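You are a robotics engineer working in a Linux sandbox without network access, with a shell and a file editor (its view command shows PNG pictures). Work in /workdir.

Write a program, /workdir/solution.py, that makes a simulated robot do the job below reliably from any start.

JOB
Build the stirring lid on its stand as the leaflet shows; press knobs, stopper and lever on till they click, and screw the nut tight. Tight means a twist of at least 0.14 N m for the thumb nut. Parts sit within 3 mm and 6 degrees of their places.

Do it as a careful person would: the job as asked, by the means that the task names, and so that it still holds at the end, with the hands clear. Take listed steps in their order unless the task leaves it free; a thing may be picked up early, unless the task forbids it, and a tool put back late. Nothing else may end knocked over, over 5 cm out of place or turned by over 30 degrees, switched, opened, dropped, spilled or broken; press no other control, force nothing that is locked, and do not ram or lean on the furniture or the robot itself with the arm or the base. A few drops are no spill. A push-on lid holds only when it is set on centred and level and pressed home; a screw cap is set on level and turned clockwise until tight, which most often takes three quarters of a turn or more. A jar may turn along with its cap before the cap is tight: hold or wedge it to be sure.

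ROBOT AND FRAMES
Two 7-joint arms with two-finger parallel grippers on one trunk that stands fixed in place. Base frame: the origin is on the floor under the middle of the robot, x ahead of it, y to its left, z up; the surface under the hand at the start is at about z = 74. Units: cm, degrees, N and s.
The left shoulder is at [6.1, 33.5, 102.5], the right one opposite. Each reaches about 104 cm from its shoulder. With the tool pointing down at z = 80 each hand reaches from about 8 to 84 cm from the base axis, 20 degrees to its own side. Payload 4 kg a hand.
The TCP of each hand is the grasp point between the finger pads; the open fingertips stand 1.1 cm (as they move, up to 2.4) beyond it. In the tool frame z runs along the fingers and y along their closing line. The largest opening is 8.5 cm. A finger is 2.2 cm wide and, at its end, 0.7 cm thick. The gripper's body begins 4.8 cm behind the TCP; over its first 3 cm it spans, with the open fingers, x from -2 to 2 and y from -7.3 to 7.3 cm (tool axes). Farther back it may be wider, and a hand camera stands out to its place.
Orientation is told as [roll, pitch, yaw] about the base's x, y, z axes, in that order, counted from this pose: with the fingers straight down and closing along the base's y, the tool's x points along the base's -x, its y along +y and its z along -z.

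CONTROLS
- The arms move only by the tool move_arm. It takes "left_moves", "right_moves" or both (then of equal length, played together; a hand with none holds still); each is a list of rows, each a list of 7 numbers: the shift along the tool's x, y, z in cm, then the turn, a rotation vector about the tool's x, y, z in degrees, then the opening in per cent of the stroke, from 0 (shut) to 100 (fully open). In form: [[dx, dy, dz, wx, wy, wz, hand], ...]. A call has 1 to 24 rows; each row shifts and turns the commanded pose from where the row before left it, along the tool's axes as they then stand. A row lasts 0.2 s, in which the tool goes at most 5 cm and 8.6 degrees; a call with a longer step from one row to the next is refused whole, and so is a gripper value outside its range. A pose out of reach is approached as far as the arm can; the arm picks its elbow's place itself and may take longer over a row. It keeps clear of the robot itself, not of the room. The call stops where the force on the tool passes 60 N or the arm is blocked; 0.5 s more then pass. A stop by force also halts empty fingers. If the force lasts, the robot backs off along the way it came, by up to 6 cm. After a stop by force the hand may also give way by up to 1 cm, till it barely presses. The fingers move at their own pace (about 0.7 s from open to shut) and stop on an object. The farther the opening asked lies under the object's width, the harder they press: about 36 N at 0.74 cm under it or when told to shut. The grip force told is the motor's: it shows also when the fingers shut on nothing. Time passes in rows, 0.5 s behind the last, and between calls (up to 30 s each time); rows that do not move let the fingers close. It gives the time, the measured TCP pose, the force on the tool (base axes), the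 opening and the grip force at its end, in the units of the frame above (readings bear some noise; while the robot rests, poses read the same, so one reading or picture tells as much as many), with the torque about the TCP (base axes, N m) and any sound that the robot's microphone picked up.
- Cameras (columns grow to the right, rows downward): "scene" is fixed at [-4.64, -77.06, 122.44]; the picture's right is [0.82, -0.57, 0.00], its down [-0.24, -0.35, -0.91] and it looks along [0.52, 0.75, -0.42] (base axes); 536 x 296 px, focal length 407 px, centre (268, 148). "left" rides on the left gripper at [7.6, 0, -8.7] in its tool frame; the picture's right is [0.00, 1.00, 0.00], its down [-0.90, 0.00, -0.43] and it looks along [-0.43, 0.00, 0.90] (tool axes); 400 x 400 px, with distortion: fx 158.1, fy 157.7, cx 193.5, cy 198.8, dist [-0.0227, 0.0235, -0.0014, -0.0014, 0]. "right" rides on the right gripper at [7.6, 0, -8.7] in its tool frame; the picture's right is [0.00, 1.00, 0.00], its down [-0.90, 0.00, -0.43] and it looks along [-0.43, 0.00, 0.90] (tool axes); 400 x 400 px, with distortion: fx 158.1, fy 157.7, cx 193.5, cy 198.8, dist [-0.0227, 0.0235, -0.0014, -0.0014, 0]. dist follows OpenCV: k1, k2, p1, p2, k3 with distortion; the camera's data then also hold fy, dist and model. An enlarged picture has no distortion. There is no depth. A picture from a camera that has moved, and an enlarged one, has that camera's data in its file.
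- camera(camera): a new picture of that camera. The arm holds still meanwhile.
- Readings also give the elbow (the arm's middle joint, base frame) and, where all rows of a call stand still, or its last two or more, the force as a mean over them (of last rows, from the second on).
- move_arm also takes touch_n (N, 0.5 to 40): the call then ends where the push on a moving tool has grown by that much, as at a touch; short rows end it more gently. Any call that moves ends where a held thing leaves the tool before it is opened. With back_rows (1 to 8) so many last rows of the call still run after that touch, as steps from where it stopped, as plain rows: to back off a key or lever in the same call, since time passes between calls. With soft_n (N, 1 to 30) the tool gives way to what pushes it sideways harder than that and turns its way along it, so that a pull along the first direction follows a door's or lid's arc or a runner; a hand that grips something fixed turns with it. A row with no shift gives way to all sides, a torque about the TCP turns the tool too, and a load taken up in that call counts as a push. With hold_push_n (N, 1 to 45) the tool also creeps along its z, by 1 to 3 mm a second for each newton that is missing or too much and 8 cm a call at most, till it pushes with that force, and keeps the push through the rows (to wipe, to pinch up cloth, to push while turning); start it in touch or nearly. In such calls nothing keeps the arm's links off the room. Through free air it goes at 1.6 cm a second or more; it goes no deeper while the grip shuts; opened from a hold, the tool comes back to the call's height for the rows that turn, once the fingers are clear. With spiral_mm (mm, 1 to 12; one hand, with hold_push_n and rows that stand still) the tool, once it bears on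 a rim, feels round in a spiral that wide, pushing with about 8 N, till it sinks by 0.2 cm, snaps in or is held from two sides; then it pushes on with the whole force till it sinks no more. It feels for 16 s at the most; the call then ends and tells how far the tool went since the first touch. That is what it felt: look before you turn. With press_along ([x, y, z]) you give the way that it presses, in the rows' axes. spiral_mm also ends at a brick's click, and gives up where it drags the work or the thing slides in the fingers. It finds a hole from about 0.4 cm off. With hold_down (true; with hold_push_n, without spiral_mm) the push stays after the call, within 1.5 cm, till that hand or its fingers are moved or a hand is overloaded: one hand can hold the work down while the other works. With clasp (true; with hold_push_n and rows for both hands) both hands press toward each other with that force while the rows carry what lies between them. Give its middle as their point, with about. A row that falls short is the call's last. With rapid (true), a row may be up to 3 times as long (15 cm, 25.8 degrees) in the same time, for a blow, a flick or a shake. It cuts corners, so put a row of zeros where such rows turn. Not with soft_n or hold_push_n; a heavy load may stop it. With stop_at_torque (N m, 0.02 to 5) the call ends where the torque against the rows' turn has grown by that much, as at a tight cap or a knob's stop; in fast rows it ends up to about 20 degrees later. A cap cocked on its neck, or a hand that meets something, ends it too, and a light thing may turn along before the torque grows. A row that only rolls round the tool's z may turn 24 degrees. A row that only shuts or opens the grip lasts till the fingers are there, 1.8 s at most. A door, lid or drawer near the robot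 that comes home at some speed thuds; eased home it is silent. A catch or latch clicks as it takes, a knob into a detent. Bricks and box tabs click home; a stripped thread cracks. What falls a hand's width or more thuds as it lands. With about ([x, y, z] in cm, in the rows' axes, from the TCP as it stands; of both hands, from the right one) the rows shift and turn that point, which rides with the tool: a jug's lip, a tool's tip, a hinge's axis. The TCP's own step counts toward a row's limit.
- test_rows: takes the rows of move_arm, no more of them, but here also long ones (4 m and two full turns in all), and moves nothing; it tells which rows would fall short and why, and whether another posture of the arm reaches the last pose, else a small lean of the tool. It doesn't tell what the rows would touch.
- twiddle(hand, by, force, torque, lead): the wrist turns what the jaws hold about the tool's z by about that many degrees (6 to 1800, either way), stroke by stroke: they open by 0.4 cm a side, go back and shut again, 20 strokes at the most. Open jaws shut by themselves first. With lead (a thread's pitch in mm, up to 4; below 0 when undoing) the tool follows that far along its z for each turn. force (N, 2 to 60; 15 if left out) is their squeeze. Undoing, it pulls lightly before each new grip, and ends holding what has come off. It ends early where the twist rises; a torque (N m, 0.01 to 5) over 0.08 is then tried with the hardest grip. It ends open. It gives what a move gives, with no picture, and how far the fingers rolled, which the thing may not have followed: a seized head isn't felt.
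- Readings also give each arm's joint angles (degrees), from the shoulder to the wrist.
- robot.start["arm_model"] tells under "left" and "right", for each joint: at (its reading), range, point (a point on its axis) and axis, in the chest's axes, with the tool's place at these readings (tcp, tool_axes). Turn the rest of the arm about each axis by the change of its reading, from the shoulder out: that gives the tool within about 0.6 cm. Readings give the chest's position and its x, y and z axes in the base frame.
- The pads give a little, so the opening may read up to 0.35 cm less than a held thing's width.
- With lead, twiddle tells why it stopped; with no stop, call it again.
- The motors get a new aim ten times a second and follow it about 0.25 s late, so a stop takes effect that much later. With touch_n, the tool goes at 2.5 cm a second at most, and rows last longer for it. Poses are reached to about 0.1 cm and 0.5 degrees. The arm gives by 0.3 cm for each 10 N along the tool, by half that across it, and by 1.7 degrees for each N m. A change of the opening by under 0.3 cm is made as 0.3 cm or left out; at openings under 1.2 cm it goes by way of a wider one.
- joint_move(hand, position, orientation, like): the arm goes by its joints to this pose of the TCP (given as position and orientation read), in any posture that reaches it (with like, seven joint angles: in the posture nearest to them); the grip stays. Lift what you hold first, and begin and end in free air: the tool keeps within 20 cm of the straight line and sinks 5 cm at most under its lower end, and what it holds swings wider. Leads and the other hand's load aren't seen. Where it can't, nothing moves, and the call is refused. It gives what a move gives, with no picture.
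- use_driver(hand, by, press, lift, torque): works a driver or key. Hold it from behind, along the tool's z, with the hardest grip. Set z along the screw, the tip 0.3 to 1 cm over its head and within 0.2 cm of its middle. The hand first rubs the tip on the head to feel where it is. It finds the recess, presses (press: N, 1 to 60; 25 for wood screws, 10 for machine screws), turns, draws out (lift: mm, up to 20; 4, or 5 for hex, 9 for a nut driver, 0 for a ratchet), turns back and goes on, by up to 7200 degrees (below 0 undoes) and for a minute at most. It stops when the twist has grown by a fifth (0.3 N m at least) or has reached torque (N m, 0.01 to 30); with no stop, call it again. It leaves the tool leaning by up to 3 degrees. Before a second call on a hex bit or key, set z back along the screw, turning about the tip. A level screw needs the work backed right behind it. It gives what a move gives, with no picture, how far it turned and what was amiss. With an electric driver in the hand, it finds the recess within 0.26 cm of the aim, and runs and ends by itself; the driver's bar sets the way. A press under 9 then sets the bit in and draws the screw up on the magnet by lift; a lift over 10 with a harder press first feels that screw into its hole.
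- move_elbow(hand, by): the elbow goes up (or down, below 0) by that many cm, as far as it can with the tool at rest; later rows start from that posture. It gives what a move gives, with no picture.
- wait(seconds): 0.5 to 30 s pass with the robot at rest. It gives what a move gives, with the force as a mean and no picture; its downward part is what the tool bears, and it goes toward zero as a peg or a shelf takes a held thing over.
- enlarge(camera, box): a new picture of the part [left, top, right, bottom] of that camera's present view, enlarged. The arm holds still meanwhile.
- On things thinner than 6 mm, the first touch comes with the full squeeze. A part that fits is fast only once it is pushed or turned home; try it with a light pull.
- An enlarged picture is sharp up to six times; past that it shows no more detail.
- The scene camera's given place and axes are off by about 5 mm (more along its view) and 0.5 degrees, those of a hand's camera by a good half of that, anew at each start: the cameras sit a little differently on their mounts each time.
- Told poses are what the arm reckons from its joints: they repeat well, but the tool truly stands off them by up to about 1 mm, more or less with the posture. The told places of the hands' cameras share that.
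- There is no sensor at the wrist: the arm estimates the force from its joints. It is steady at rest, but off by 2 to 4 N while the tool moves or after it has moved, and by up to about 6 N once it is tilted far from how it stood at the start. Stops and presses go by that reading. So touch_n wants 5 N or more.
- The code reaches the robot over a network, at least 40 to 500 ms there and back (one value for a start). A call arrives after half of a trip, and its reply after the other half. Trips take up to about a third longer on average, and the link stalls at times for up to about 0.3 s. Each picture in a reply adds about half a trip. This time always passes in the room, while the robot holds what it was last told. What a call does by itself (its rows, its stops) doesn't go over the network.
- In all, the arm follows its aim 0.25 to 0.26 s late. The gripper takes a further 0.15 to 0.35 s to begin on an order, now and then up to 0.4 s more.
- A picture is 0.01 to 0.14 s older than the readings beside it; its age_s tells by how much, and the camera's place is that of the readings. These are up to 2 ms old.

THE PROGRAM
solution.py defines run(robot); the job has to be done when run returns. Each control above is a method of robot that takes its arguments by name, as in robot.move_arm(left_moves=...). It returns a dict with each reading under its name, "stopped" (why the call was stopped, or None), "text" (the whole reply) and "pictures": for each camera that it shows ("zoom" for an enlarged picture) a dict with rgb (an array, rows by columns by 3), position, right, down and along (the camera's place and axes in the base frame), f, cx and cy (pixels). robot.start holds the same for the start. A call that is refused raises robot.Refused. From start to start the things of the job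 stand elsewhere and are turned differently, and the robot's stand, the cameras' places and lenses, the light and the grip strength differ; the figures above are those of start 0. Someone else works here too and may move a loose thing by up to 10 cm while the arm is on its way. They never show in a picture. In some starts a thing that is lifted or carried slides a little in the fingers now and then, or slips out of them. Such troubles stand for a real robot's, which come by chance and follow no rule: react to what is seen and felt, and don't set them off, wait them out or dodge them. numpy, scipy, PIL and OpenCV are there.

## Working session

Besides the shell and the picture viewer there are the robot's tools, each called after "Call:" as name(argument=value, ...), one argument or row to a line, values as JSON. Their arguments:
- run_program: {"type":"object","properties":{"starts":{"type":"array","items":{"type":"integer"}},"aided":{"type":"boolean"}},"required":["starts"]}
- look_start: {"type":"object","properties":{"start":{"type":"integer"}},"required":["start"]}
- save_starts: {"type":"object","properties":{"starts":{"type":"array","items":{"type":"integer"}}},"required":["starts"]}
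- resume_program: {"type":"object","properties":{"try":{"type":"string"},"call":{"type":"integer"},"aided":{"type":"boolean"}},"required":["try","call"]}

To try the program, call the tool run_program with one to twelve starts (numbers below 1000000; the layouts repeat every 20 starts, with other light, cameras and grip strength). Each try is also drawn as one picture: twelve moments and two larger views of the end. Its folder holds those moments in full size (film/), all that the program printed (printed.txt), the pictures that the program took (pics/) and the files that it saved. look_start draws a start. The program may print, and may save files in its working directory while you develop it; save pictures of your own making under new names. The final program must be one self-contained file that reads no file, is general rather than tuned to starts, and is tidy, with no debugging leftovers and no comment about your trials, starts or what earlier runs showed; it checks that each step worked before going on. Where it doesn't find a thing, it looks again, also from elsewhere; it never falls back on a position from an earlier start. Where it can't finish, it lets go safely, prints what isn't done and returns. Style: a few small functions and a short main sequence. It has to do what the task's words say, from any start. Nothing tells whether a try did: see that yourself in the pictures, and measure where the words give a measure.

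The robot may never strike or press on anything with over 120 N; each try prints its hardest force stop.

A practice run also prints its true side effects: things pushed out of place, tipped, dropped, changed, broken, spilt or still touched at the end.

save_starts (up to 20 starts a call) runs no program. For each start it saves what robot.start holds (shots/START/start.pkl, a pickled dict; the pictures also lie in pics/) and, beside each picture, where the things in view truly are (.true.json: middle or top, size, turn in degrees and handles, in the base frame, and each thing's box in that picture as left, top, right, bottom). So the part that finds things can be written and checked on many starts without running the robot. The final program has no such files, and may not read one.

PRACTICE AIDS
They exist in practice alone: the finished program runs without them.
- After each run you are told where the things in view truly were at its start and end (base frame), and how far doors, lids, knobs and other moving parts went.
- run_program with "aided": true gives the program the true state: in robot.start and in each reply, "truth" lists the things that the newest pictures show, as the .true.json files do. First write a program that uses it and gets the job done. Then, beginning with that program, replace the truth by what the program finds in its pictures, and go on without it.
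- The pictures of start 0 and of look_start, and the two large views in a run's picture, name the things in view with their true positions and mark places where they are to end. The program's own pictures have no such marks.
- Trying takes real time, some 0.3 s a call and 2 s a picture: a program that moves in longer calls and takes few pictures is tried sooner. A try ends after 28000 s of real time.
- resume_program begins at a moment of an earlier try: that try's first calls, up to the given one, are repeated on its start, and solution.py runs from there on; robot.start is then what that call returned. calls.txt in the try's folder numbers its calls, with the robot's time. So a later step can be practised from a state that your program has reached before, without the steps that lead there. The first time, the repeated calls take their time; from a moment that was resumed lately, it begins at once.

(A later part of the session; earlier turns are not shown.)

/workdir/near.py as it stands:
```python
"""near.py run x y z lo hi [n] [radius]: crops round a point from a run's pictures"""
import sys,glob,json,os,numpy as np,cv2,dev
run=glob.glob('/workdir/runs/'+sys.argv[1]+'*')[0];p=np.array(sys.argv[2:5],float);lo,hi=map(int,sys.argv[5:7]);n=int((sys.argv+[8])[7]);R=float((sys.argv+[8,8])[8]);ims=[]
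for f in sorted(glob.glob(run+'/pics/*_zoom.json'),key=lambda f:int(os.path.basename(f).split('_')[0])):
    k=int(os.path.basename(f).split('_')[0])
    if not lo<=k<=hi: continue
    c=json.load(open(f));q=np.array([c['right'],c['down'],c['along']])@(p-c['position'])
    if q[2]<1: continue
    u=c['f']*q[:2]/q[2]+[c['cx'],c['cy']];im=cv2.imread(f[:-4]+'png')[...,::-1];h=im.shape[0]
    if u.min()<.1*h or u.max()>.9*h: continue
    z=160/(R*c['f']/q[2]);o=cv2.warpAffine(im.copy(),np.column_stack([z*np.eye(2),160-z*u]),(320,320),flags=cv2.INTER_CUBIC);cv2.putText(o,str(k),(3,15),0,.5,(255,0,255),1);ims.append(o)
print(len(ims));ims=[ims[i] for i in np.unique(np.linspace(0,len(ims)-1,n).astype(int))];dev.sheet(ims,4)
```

Call:
run_program(
  starts=[59,60,61,62,63,64,65,66,67,68],
)

```text
start 59: the program ran to its end; ended at 1842 s after 1025 calls; force stops 0; side effects: none; picture: runs/058_start59/film.png
truly, at the start (base frame, cm): stirring paddle middle [52.3, 15.9, 81.9], turned -88.0 degrees; pouring lid middle [37.4, 25.0, 76.6], turned -35.0 degrees; spout shutter middle [42.5, -19.7, 76.4], turned -117.0 degrees; short spring middle [45.3, -25.8, 75.8], turned 57.0 degrees; link frame middle [51.9, 26.7, 76.3], turned -88.0 degrees; shaft seal middle [33.2, -25.5, 75.6], turned 19.0 degrees; long spring middle [39.6, -23.8, 76.1], turned -7.0 degrees; thrust washer middle [47.4, -17.7, 76.1], turned -90.0 degrees; drive bar middle [52.4, -20.0, 75.7], turned -90.0 degrees; clamp knob middle [36.0, -14.6, 75.9], turned 39.0 degrees; clamp knob middle [47.8, -21.0, 75.9], turned 89.0 degrees; clamp knob middle [49.0, -26.0, 75.9], turned -138.0 degrees; clamp knob middle [36.4, -35.2, 75.9], turned -19.0 degrees; vent stopper middle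 [34.0, -19.5, 75.8], turned 126.0 degrees; thumb lever middle [52.4, -31.0, 76.7], turned -90.0 degrees; thumb nut middle [33.1, -31.4, 76.0], turned 180.0 degrees
truly, at the end (base frame, cm): stirring paddle middle [47.9, -1.1, 81.8], turned -89.0 degrees; pouring lid middle [47.9, -3.7, 82.9], turned -90.0 degrees; spout shutter middle [47.9, 3.0, 84.5], turned -90.0 degrees; link frame middle [47.9, -1.3, 85.4], turned -90.0 degrees; shaft seal middle [47.9, -1.1, 84.0], turned 109.0 degrees; long spring middle [47.9, -1.0, 85.3], turned -22.0 degrees; thrust washer middle [47.9, -1.1, 86.4], turned -13.0 degrees; drive bar middle [47.9, -1.1, 87.1], turned -91.0 degrees; clamp knob middle [44.1, -4.1, 83.8], turned 81.0 degrees; clamp knob middle [51.7, 1.9, 83.8], turned 92.0 degrees; clamp knob middle [51.7, -4.1, 83.8], turned 85.0 degrees; clamp knob middle [44.1, 1.9, 83.8], turned -129.0 degrees; vent stopper middle [51.5, -1.1, 83.9], turned 148.0 degrees; thumb lever middle [47.9, -8.2, 84.3], turned -90.0 degrees; thumb nut middle [47.9, -1.1, 88.5], turned 168.0 degrees; small parts board middle [43.9, -25.5, 75.2], turned -90.0 degrees
Trying again, as the long spring is not seen on its seat.

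start 60: the program ran to its end; ended at 1587 s after 922 calls; force stops 0; side effects: none; picture: runs/058_start60/film.png
truly, at the start (base frame, cm): stirring paddle middle [52.0, 27.0, 81.9], turned -90.0 degrees; pouring lid middle [37.8, 28.7, 76.6], turned -100.0 degrees; spout shutter middle [47.4, -17.9, 76.4], turned -90.0 degrees; short spring middle [39.4, -18.8, 75.8], turned -166.0 degrees; link frame middle [52.0, 37.8, 76.3], turned -90.0 degrees; shaft seal middle [41.9, -12.7, 75.6], turned -90.0 degrees; long spring middle [45.9, -24.2, 76.1], turned -135.0 degrees; thrust washer middle [47.4, -12.7, 76.1], turned -90.0 degrees; drive bar middle [53.4, -13.2, 75.7], turned -123.0 degrees; clamp knob middle [34.9, -7.1, 75.0], turned 96.0 degrees; clamp knob middle [42.4, -16.4, 75.9], turned 35.0 degrees; clamp knob middle [36.4, -23.1, 76.2], turned -90.0 degrees; clamp knob middle [31.2, -29.6, 74.7], turned 162.0 degrees; vent stopper middle [52.4, -36.7, 74.7], turned -90.0 degrees; thumb lever middle [52.4, -26.0, 76.7], turned -90.0 degrees; thumb nut middle [34.9, -17.4, 76.0], turned -65.0 degrees
truly, at the end (base frame, cm): stirring paddle middle [47.9, 4.1, 81.8], turned -89.0 degrees; pouring lid middle [47.9, 1.5, 82.9], turned -89.0 degrees; spout shutter middle [47.9, 8.2, 84.5], turned -89.0 degrees; short spring middle [48.0, -5.1, 84.0], turned 103.0 degrees; link frame middle [47.9, 3.9, 85.4], turned -90.0 degrees; shaft seal middle [47.9, 4.1, 84.0], turned -119.0 degrees; long spring middle [47.9, 4.1, 85.3], turned -116.0 degrees; thrust washer middle [47.9, 4.1, 86.4], turned -19.0 degrees; drive bar middle [47.9, 4.2, 87.1], turned -90.0 degrees; clamp knob middle [51.7, 1.2, 83.8], turned 101.0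 degrees; clamp knob middle [44.1, 1.1, 83.8], turned 55.0 degrees; clamp knob middle [51.7, 7.2, 83.8], turned -138.0 degrees; clamp knob middle [44.1, 7.1, 83.8], turned -176.0 degrees; vent stopper middle [51.5, 4.2, 83.9], turned 145.0 degrees; thumb lever middle [48.0, -3.0, 84.3], turned -90.0 degrees; thumb nut middle [47.9, 4.1, 88.5], turned -47.0 degrees

start 61: the program ran to its end; ended at 1743 s after 886 calls; force stops 0; side effects: none; picture: runs/058_start61/film.png
truly, at the start (base frame, cm): stirring paddle middle [56.9, 26.1, 81.9], turned -91.0 degrees; pouring lid middle [45.2, 34.4, 76.6], turned 99.0 degrees; spout shutter middle [52.4, -12.9, 76.4], turned -90.0 degrees; short spring middle [44.7, -17.7, 75.8], turned 149.0 degrees; link frame middle [57.1, 36.9, 76.3], turned -91.0 degrees; shaft seal middle [43.2, -26.3, 75.6], turned 99.0 degrees; long spring middle [44.4, -13.9, 76.1], turned -135.0 degrees; thrust washer middle [52.4, -7.7, 76.1], turned -90.0 degrees; drive bar middle [57.4, -10.0, 75.7], turned -90.0 degrees; clamp knob middle [47.8, -25.4, 75.9], turned -26.0 degrees; clamp knob middle [50.9, -20.4, 75.9], turned 111.0 degrees; clamp knob middle [41.4, -18.1, 76.2], turned -90.0 degrees; clamp knob middle [38.4, -25.5, 75.9], turned -174.0 degrees; vent stopper middle [38.6, -7.1, 75.8], turned 81.0 degrees; thumb lever middle [57.4, -21.0, 76.7], turned -90.0 degrees; thumb nut middle [47.2, -7.3, 76.0], turned -41.0 degrees
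truly, at the end (base frame, cm): stirring paddle middle [52.9, 9.0, 81.8], turned -89.0 degrees; pouring lid middle [52.9, 6.3, 82.9], turned -90.0 degrees; spout shutter middle [52.9, 13.0, 84.5], turned -91.0 degrees; short spring middle [52.8, -0.3, 84.0], turned 145.0 degrees; link frame middle [53.0, 8.6, 85.4], turned -90.0 degrees; shaft seal middle [52.9, 8.9, 84.0], turned 80.0 degrees; long spring middle [52.9, 8.9, 85.3], turned -153.0 degrees; thrust washer middle [52.9, 8.9, 86.4], turned -34.0 degrees; drive bar middle [52.9, 8.9, 87.1], turned -92.0 degrees; clamp knob middle [49.1, 5.9, 83.8], turned -90.0 degrees; clamp knob middle [56.7, 11.9, 83.8], turned 136.0 degrees; clamp knob middle [56.7, 5.9, 83.8], turned -42.0 degrees; clamp knob middle [49.1, 11.9, 83.8], turned 79.0 degrees; vent stopper middle [56.5, 8.9, 83.9], turned -89.0 degrees; thumb lever middle [52.9, 1.8, 84.3], turned -91.0 degrees; thumb nut middle [52.9, 8.9, 88.5], turned -41.0 degrees

start 62: the program ran to its end; ended at 1884 s after 986 calls; force stops 0; side effects: none; picture: runs/058_start62/film.png
truly, at the start (base frame, cm): stirring paddle middle [55.6, 35.1, 81.9], turned -89.0 degrees; pouring lid middle [43.5, 40.2, 76.6], turned -89.0 degrees; spout shutter middle [52.4, -2.9, 76.4], turned -90.0 degrees; short spring middle [50.0, -10.7, 75.8], turned -61.0 degrees; link frame middle [55.3, 45.9, 76.3], turned -89.0 degrees; shaft seal middle [46.9, 2.3, 75.6], turned -90.0 degrees; long spring middle [45.0, -5.2, 76.1], turned 76.0 degrees; thrust washer middle [52.4, 2.3, 76.1], turned -90.0 degrees; drive bar middle [57.4, 0.0, 75.7], turned -90.0 degrees; clamp knob middle [46.7, 6.5, 75.0], turned -27.0 degrees; clamp knob middle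 [41.4, -2.9, 76.2], turned -90.0 degrees; clamp knob middle [41.7, -11.4, 75.9], turned -3.0 degrees; clamp knob middle [35.5, -14.1, 74.7], turned -139.0 degrees; vent stopper middle [53.8, -12.6, 75.8], turned -46.0 degrees; thumb lever middle [57.4, -11.0, 76.7], turned -90.0 degrees; thumb nut middle [46.9, -13.3, 76.0], turned -90.0 degrees
truly, at the end (base frame, cm): stirring paddle middle [52.8, 19.0, 81.8], turned -89.0 degrees; pouring lid middle [52.8, 16.4, 82.9], turned -89.0 degrees; spout shutter middle [52.8, 23.1, 84.5], turned -89.0 degrees; short spring middle [52.8, 9.9, 84.0], turned -45.0 degrees; link frame middle [52.8, 18.8, 85.4], turned -89.0 degrees; shaft seal middle [52.8, 19.0, 84.0], turned -119.0 degrees; long spring middle [52.8, 19.0, 85.3], turned 138.0 degrees; thrust washer middle [52.7, 19.0, 86.4], turned -123.0 degrees; drive bar middle [52.7, 19.0, 87.1], turned -91.0 degrees; clamp knob middle [56.6, 16.1, 83.8], turned -132.0 degrees; clamp knob middle [56.5, 22.1, 83.8], turned -148.0 degrees; clamp knob middle [49.0, 16.0, 83.8], turned -38.0 degrees; clamp knob middle [48.9, 22.0, 83.8], turned 52.0 degrees; vent stopper middle [56.4, 19.1, 83.9], turned -27.0 degrees; thumb lever middle [52.9, 11.9, 84.3], turned -89.0 degrees; thumb nut middle [52.7, 19.0, 88.5], turned -65.0 degrees

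start 63: the program ran to its end; ended at 1711 s after 1034 calls; force stops 0; side effects: none; picture: runs/058_start63/film.png
truly, at the start (base frame, cm): stirring paddle middle [50.3, 24.7, 81.9], turned -87.0 degrees; pouring lid middle [35.7, 21.1, 76.6], turned -174.0 degrees; spout shutter middle [47.8, -23.2, 76.4], turned 14.0 degrees; short spring middle [48.7, -19.5, 75.8], turned -133.0 degrees; link frame middle [49.8, 35.4, 76.3], turned -87.0 degrees; shaft seal middle [33.2, -16.4, 75.6], turned -96.0 degrees; long spring middle [43.1, -16.7, 76.1], turned -179.0 degrees; thrust washer middle [47.4, -12.7, 76.1], turned -90.0 degrees; drive bar middle [52.4, -15.0, 75.7], turned -90.0 degrees; clamp knob middle [36.1, -21.9, 75.9], turned 3.0 degrees; clamp knob middle [47.9, -16.4, 75.9], turned -5.0 degrees; clamp knob middle [38.1, -26.8, 75.9], turned -64.0 degrees; clamp knob middle [40.4, -10.7, 75.9], turned -83.0 degrees; vent stopper middle [38.6, -31.6, 75.8], turned 154.0 degrees; thumb lever middle [52.4, -26.0, 76.7], turned -90.0 degrees; thumb nut middle [45.7, -32.7, 75.4], turned 176.0 degrees
truly, at the end (base frame, cm): stirring paddle middle [47.9, 4.0, 81.7], turned -89.0 degrees; pouring lid middle [47.8, 1.3, 82.9], turned -90.0 degrees; spout shutter middle [47.9, 8.1, 84.5], turned 89.0 degrees; short spring middle [47.8, -5.1, 84.0], turned -125.0 degrees; link frame middle [47.9, 3.8, 85.4], turned -91.0 degrees; shaft seal middle [47.9, 4.0, 84.0], turned -66.0 degrees; long spring middle [47.8, 3.9, 85.3], turned -169.0 degrees; thrust washer middle [47.8, 4.0, 86.4], turned -43.0 degrees; drive bar middle [47.8, 4.0, 87.1], turned -88.0 degrees; clamp knob middle [44.1, 7.0, 83.8], turned 136.0 degrees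; clamp knob middle [44.0, 1.0, 83.8], turned 106.0 degrees; clamp knob middle [51.7, 7.0, 83.8], turned -179.0 degrees; clamp knob middle [51.6, 1.0, 83.8], turned -164.0 degrees; vent stopper middle [51.4, 4.0, 83.9], turned 146.0 degrees; thumb lever middle [47.9, -3.1, 84.3], turned -89.0 degrees; thumb nut middle [47.9, 4.0, 88.5], turned -153.0 degrees

start 64: the program ran to its end; ended at 1848 s after 1065 calls; force stops 0; side effects: none; picture: runs/058_start64/film.png
truly, at the start (base frame, cm): stirring paddle middle [51.4, 21.2, 81.9], turned -86.0 degrees; pouring lid middle [37.8, 30.1, 76.6], turned -5.0 degrees; spout shutter middle [47.9, -19.2, 76.4], turned 31.0 degrees; short spring middle [45.1, -24.2, 75.8], turned -45.0 degrees; link frame middle [50.6, 31.9, 76.3], turned -86.0 degrees; shaft seal middle [34.0, -33.5, 74.4], turned 14.0 degrees; long spring middle [39.6, -16.0, 76.1], turned 162.0 degrees; thrust washer middle [47.4, -12.7, 76.1], turned -90.0 degrees; drive bar middle [52.4, -15.0, 75.7], turned -90.0 degrees; clamp knob middle [40.8, -11.1, 75.9], turned 22.0 degrees; clamp knob middle [36.5, -19.3, 75.9], turned -82.0 degrees; clamp knob middle [48.7, -23.9, 75.9], turned 90.0 degrees; clamp knob middle [36.4, -21.8, 75.9], turned 168.0 degrees; vent stopper middle [58.7, -30.5, 74.6], turned 41.0 degrees; thumb lever middle [52.4, -26.0, 76.7], turned -90.0 degrees; thumb nut middle [28.4, -24.8, 74.8], turned 80.0 degrees
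truly, at the end (base frame, cm): stirring paddle middle [47.9, 4.0, 81.8], turned -89.0 degrees; pouring lid middle [47.8, 1.4, 82.9], turned -90.0 degrees; spout shutter middle [47.8, 8.1, 84.5], turned -90.0 degrees; short spring middle [47.8, -5.2, 84.0], turned -35.0 degrees; link frame middle [47.7, 3.7, 85.4], turned -89.0 degrees; shaft seal middle [47.8, 4.0, 84.0], turned 62.0 degrees; long spring middle [47.8, 4.0, 85.3], turned -178.0 degrees; thrust washer middle [47.8, 4.0, 86.4], turned -25.0 degrees; drive bar middle [47.8, 4.0, 87.1], turned -91.0 degrees; clamp knob middle [44.0, 1.0, 83.8], turned -114.0 degrees; clamp knob middle [51.6, 1.0, 83.8], turned -144.0 degrees; clamp knob middle [51.6, 7.0, 83.8], turned 93.0 degrees; clamp knob middle [44.0, 7.0, 83.8], turned 178.0 degrees; vent stopper middle [51.4, 4.0, 83.9], turned 81.0 degrees; thumb lever middle [47.8, -3.1, 84.3], turned -90.0 degrees; thumb nut middle [47.8, 4.0, 88.5], turned -123.0 degrees

start 65: the program ran to its end; ended at 1987 s after 1030 calls; force stops 0; side effects: none; picture: runs/058_start65/film.png
truly, at the start (base frame, cm): stirring paddle middle [46.2, 28.8, 81.9], turned -89.0 degrees; pouring lid middle [30.4, 32.2, 76.6], turned 96.0 degrees; spout shutter middle [40.0, -13.5, 76.4], turned -94.0 degrees; short spring middle [36.9, -18.1, 75.8], turned -90.0 degrees; link frame middle [46.0, 39.6, 76.3], turned -89.0 degrees; shaft seal middle [26.9, -4.3, 74.4], turned 52.0 degrees; long spring middle [47.6, -15.4, 76.1], turned 69.0 degrees; thrust washer middle [42.4, -7.7, 76.1], turned -90.0 degrees; drive bar middle [47.4, -10.0, 75.7], turned -90.0 degrees; clamp knob middle [30.3, -11.2, 75.9], turned 103.0 degrees; clamp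 knob middle [33.5, -11.6, 75.9], turned -89.0 degrees; clamp knob middle [32.9, -19.6, 75.9], turned -72.0 degrees; clamp knob middle [38.4, -4.9, 75.9], turned 48.0 degrees; vent stopper middle [37.5, -25.9, 75.8], turned 36.0 degrees; thumb lever middle [47.4, -21.0, 76.7], turned -90.0 degrees; thumb nut middle [31.8, -24.8, 76.0], turned 107.0 degrees
truly, at the end (base frame, cm): stirring paddle middle [42.9, 9.0, 81.8], turned -89.0 degrees; pouring lid middle [43.0, 6.4, 82.9], turned -90.0 degrees; spout shutter middle [42.9, 13.1, 84.5], turned -90.0 degrees; short spring middle [43.0, -0.1, 84.0], turned -18.0 degrees; link frame middle [42.9, 8.7, 85.4], turned -90.0 degrees; shaft seal middle [43.0, 9.0, 84.0], turned 103.0 degrees; long spring middle [43.0, 9.0, 85.3], turned 169.0 degrees; thrust washer middle [43.0, 9.0, 86.4], turned -11.0 degrees; drive bar middle [43.0, 9.0, 87.1], turned -91.0 degrees; clamp knob middle [46.8, 12.0, 83.8], turned -17.0 degrees; clamp knob middle [39.2, 6.0, 83.8], turned 153.0 degrees; clamp knob middle [46.8, 6.0, 83.8], turned -35.0 degrees; clamp knob middle [39.2, 12.0, 83.8], turned -112.0 degrees; vent stopper middle [46.6, 9.0, 83.9], turned 151.0 degrees; thumb lever middle [42.9, 1.9, 84.3], turned -91.0 degrees; thumb nut middle [43.0, 9.0, 88.5], turned 94.0 degrees
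Trying again, as the fingers met something beside the short spring.

start 66: the program ran to its end; ended at 1453 s after 888 calls; force stops 0; side effects: none; picture: runs/058_start66/film.png
truly, at the start (base frame, cm): stirring paddle middle [50.7, 23.7, 81.9], turned -92.0 degrees; pouring lid middle [38.0, 30.6, 76.6], turned 77.0 degrees; spout shutter middle [47.6, -21.2, 76.4], turned -143.0 degrees; short spring middle [48.0, -16.4, 75.8], turned 55.0 degrees; link frame middle [51.0, 34.5, 76.3], turned -92.0 degrees; shaft seal middle [53.2, -32.5, 74.4], turned 171.0 degrees; long spring middle [43.2, -26.2, 76.1], turned 118.0 degrees; thrust washer middle [47.4, -12.7, 76.1], turned -90.0 degrees; drive bar middle [52.4, -15.0, 75.7], turned -90.0 degrees; clamp knob middle [33.9, -13.1, 75.9], turned -51.0 degrees; clamp knob middle [36.4, -17.9, 76.2], turned -90.0 degrees; clamp knob middle [40.5, -17.8, 75.9], turned -36.0 degrees; clamp knob middle [36.4, -28.3, 76.2], turned -90.0 degrees; vent stopper middle [36.8, -33.1, 74.6], turned 8.0 degrees; thumb lever middle [52.4, -26.0, 76.7], turned -90.0 degrees; thumb nut middle [31.7, -18.7, 75.4], turned 83.0 degrees
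truly, at the end (base frame, cm): stirring paddle middle [47.8, 4.0, 81.8], turned -89.0 degrees; pouring lid middle [47.8, 1.3, 82.9], turned -90.0 degrees; spout shutter middle [47.8, 8.1, 84.5], turned -90.0 degrees; short spring middle [47.8, -5.1, 84.0], turned 96.0 degrees; link frame middle [47.8, 3.7, 85.4], turned -90.0 degrees; shaft seal middle [47.8, 4.0, 84.0], turned 146.0 degrees; long spring middle [47.7, 4.0, 85.3], turned 170.0 degrees; thrust washer middle [47.8, 4.0, 86.4], turned -43.0 degrees; drive bar middle [47.8, 4.0, 87.1], turned -88.0 degrees; clamp knob middle [44.0, 1.0, 83.8], turned -40.0 degrees; clamp knob middle [51.6, 7.0, 83.8], turned -94.0 degrees; clamp knob middle [44.0, 7.0, 83.8], turned 161.0 degrees; clamp knob middle [51.6, 1.0, 83.8], turned -166.0 degrees; vent stopper middle [51.4, 4.0, 83.9], turned 149.0 degrees; thumb lever middle [47.8, -3.1, 84.3], turned -91.0 degrees; thumb nut middle [47.7, 4.0, 88.5], turned 179.0 degrees

start 67: the program ran to its end; ended at 2108 s after 1009 calls; force stops 0; side effects: none; picture: runs/058_start67/film.png
truly, at the start (base frame, cm): stirring paddle middle [49.4, 23.7, 81.9], turned -96.0 degrees; pouring lid middle [35.2, 26.2, 76.6], turned 100.0 degrees; spout shutter middle [45.8, -18.8, 76.4], turned -169.0 degrees; short spring middle [44.0, -23.9, 75.8], turned -177.0 degrees; link frame middle [50.5, 34.5, 76.3], turned -96.0 degrees; shaft seal middle [39.4, -11.5, 75.6], turned -4.0 degrees; long spring middle [40.0, -21.7, 76.1], turned 99.0 degrees; thrust washer middle [47.4, -12.7, 76.1], turned -90.0 degrees; drive bar middle [52.4, -15.0, 75.7], turned -90.0 degrees; clamp knob middle [53.3, -32.7, 74.7], turned -55.0 degrees; clamp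 knob middle [47.1, -23.8, 75.9], turned 8.0 degrees; clamp knob middle [37.1, -26.1, 75.9], turned -28.0 degrees; clamp knob middle [42.8, -12.6, 75.9], turned -7.0 degrees; vent stopper middle [47.4, -28.3, 76.3], turned -90.0 degrees; thumb lever middle [52.4, -26.0, 76.7], turned -90.0 degrees; thumb nut middle [30.7, -26.5, 75.2], turned -89.0 degrees
truly, at the end (base frame, cm): stirring paddle middle [47.9, 4.0, 81.8], turned -89.0 degrees; pouring lid middle [48.0, 1.2, 82.9], turned -90.0 degrees; spout shutter middle [47.9, 8.0, 84.5], turned 90.0 degrees; short spring middle [47.9, -5.3, 84.0], turned 175.0 degrees; link frame middle [47.9, 3.7, 85.4], turned -90.0 degrees; shaft seal middle [47.9, 3.9, 84.0], turned -48.0 degrees; long spring middle [48.0, 3.9, 85.3], turned 169.0 degrees; thrust washer middle [47.9, 3.9, 86.4], turned -11.0 degrees; drive bar middle [47.9, 3.9, 87.1], turned -90.0 degrees; clamp knob middle [44.2, 6.9, 83.8], turned 136.0 degrees; clamp knob middle [51.7, 0.9, 83.8], turned 44.0 degrees; clamp knob middle [51.8, 6.9, 83.8], turned -106.0 degrees; clamp knob middle [44.1, 0.9, 83.8], turned 164.0 degrees; vent stopper middle [51.6, 3.9, 83.9], turned -60.0 degrees; thumb lever middle [47.9, -3.2, 84.3], turned -90.0 degrees; thumb nut middle [47.9, 3.9, 88.5], turned 2.0 degrees

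start 68: the program ran to its end; ended at 1670 s after 995 calls; force stops 0; side effects: none; picture: runs/058_start68/film.png
truly, at the start (base frame, cm): stirring paddle middle [50.8, 26.1, 81.9], turned -91.0 degrees; pouring lid middle [37.6, 29.8, 76.6], turned 112.0 degrees; spout shutter middle [47.4, -17.9, 76.4], turned -90.0 degrees; short spring middle [37.6, -21.1, 75.8], turned 11.0 degrees; link frame middle [51.0, 36.9, 76.3], turned -91.0 degrees; shaft seal middle [41.9, -12.7, 75.6], turned -90.0 degrees; long spring middle [45.4, -24.5, 76.1], turned -25.0 degrees; thrust washer middle [47.4, -12.7, 76.1], turned -90.0 degrees; drive bar middle [52.0, -18.0, 75.7], turned -112.0 degrees; clamp knob middle [30.8, -28.7, 74.7], turned -91.0 degrees; clamp knob middle [36.4, -17.9, 76.2], turned -90.0 degrees; clamp knob middle [37.9, -24.4, 75.9], turned -81.0 degrees; clamp knob middle [34.7, -21.3, 75.9], turned -74.0 degrees; vent stopper middle [38.0, -9.6, 75.8], turned 30.0 degrees; thumb lever middle [52.4, -26.0, 76.7], turned -90.0 degrees; thumb nut middle [38.6, -29.6, 76.0], turned 85.0 degrees
truly, at the end (base frame, cm): stirring paddle middle [47.9, 4.0, 81.8], turned -90.0 degrees; pouring lid middle [47.8, 1.4, 82.9], turned -90.0 degrees; spout shutter middle [47.8, 8.1, 84.5], turned -90.0 degrees; short spring middle [47.9, -5.2, 84.0], turned 27.0 degrees; link frame middle [47.9, 3.7, 85.4], turned -90.0 degrees; shaft seal middle [47.8, 4.0, 84.0], turned -135.0 degrees; long spring middle [47.8, 4.0, 85.3], turned -12.0 degrees; thrust washer middle [47.8, 4.1, 86.4], turned -31.0 degrees; drive bar middle [47.8, 4.1, 87.1], turned -91.0 degrees; clamp knob middle [51.6, 7.1, 83.8], turned 84.0 degrees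; clamp knob middle [51.6, 1.1, 83.8], turned -58.0 degrees; clamp knob middle [44.0, 7.0, 83.8], turned 130.0 degrees; clamp knob middle [44.0, 1.0, 83.8], turned 35.0 degrees; vent stopper middle [51.4, 4.0, 83.9], turned -123.0 degrees; thumb lever middle [47.8, -3.1, 84.3], turned -90.0 degrees; thumb nut middle [47.8, 4.1, 88.5], turned 102.0 degrees
```

```bash
cd /workdir; ls runs/058_start59/pics | wc -l; python near.py 058_start59 47.9 -10.3 84.0 600 2000 12 2.5
```

```text
654
50
```

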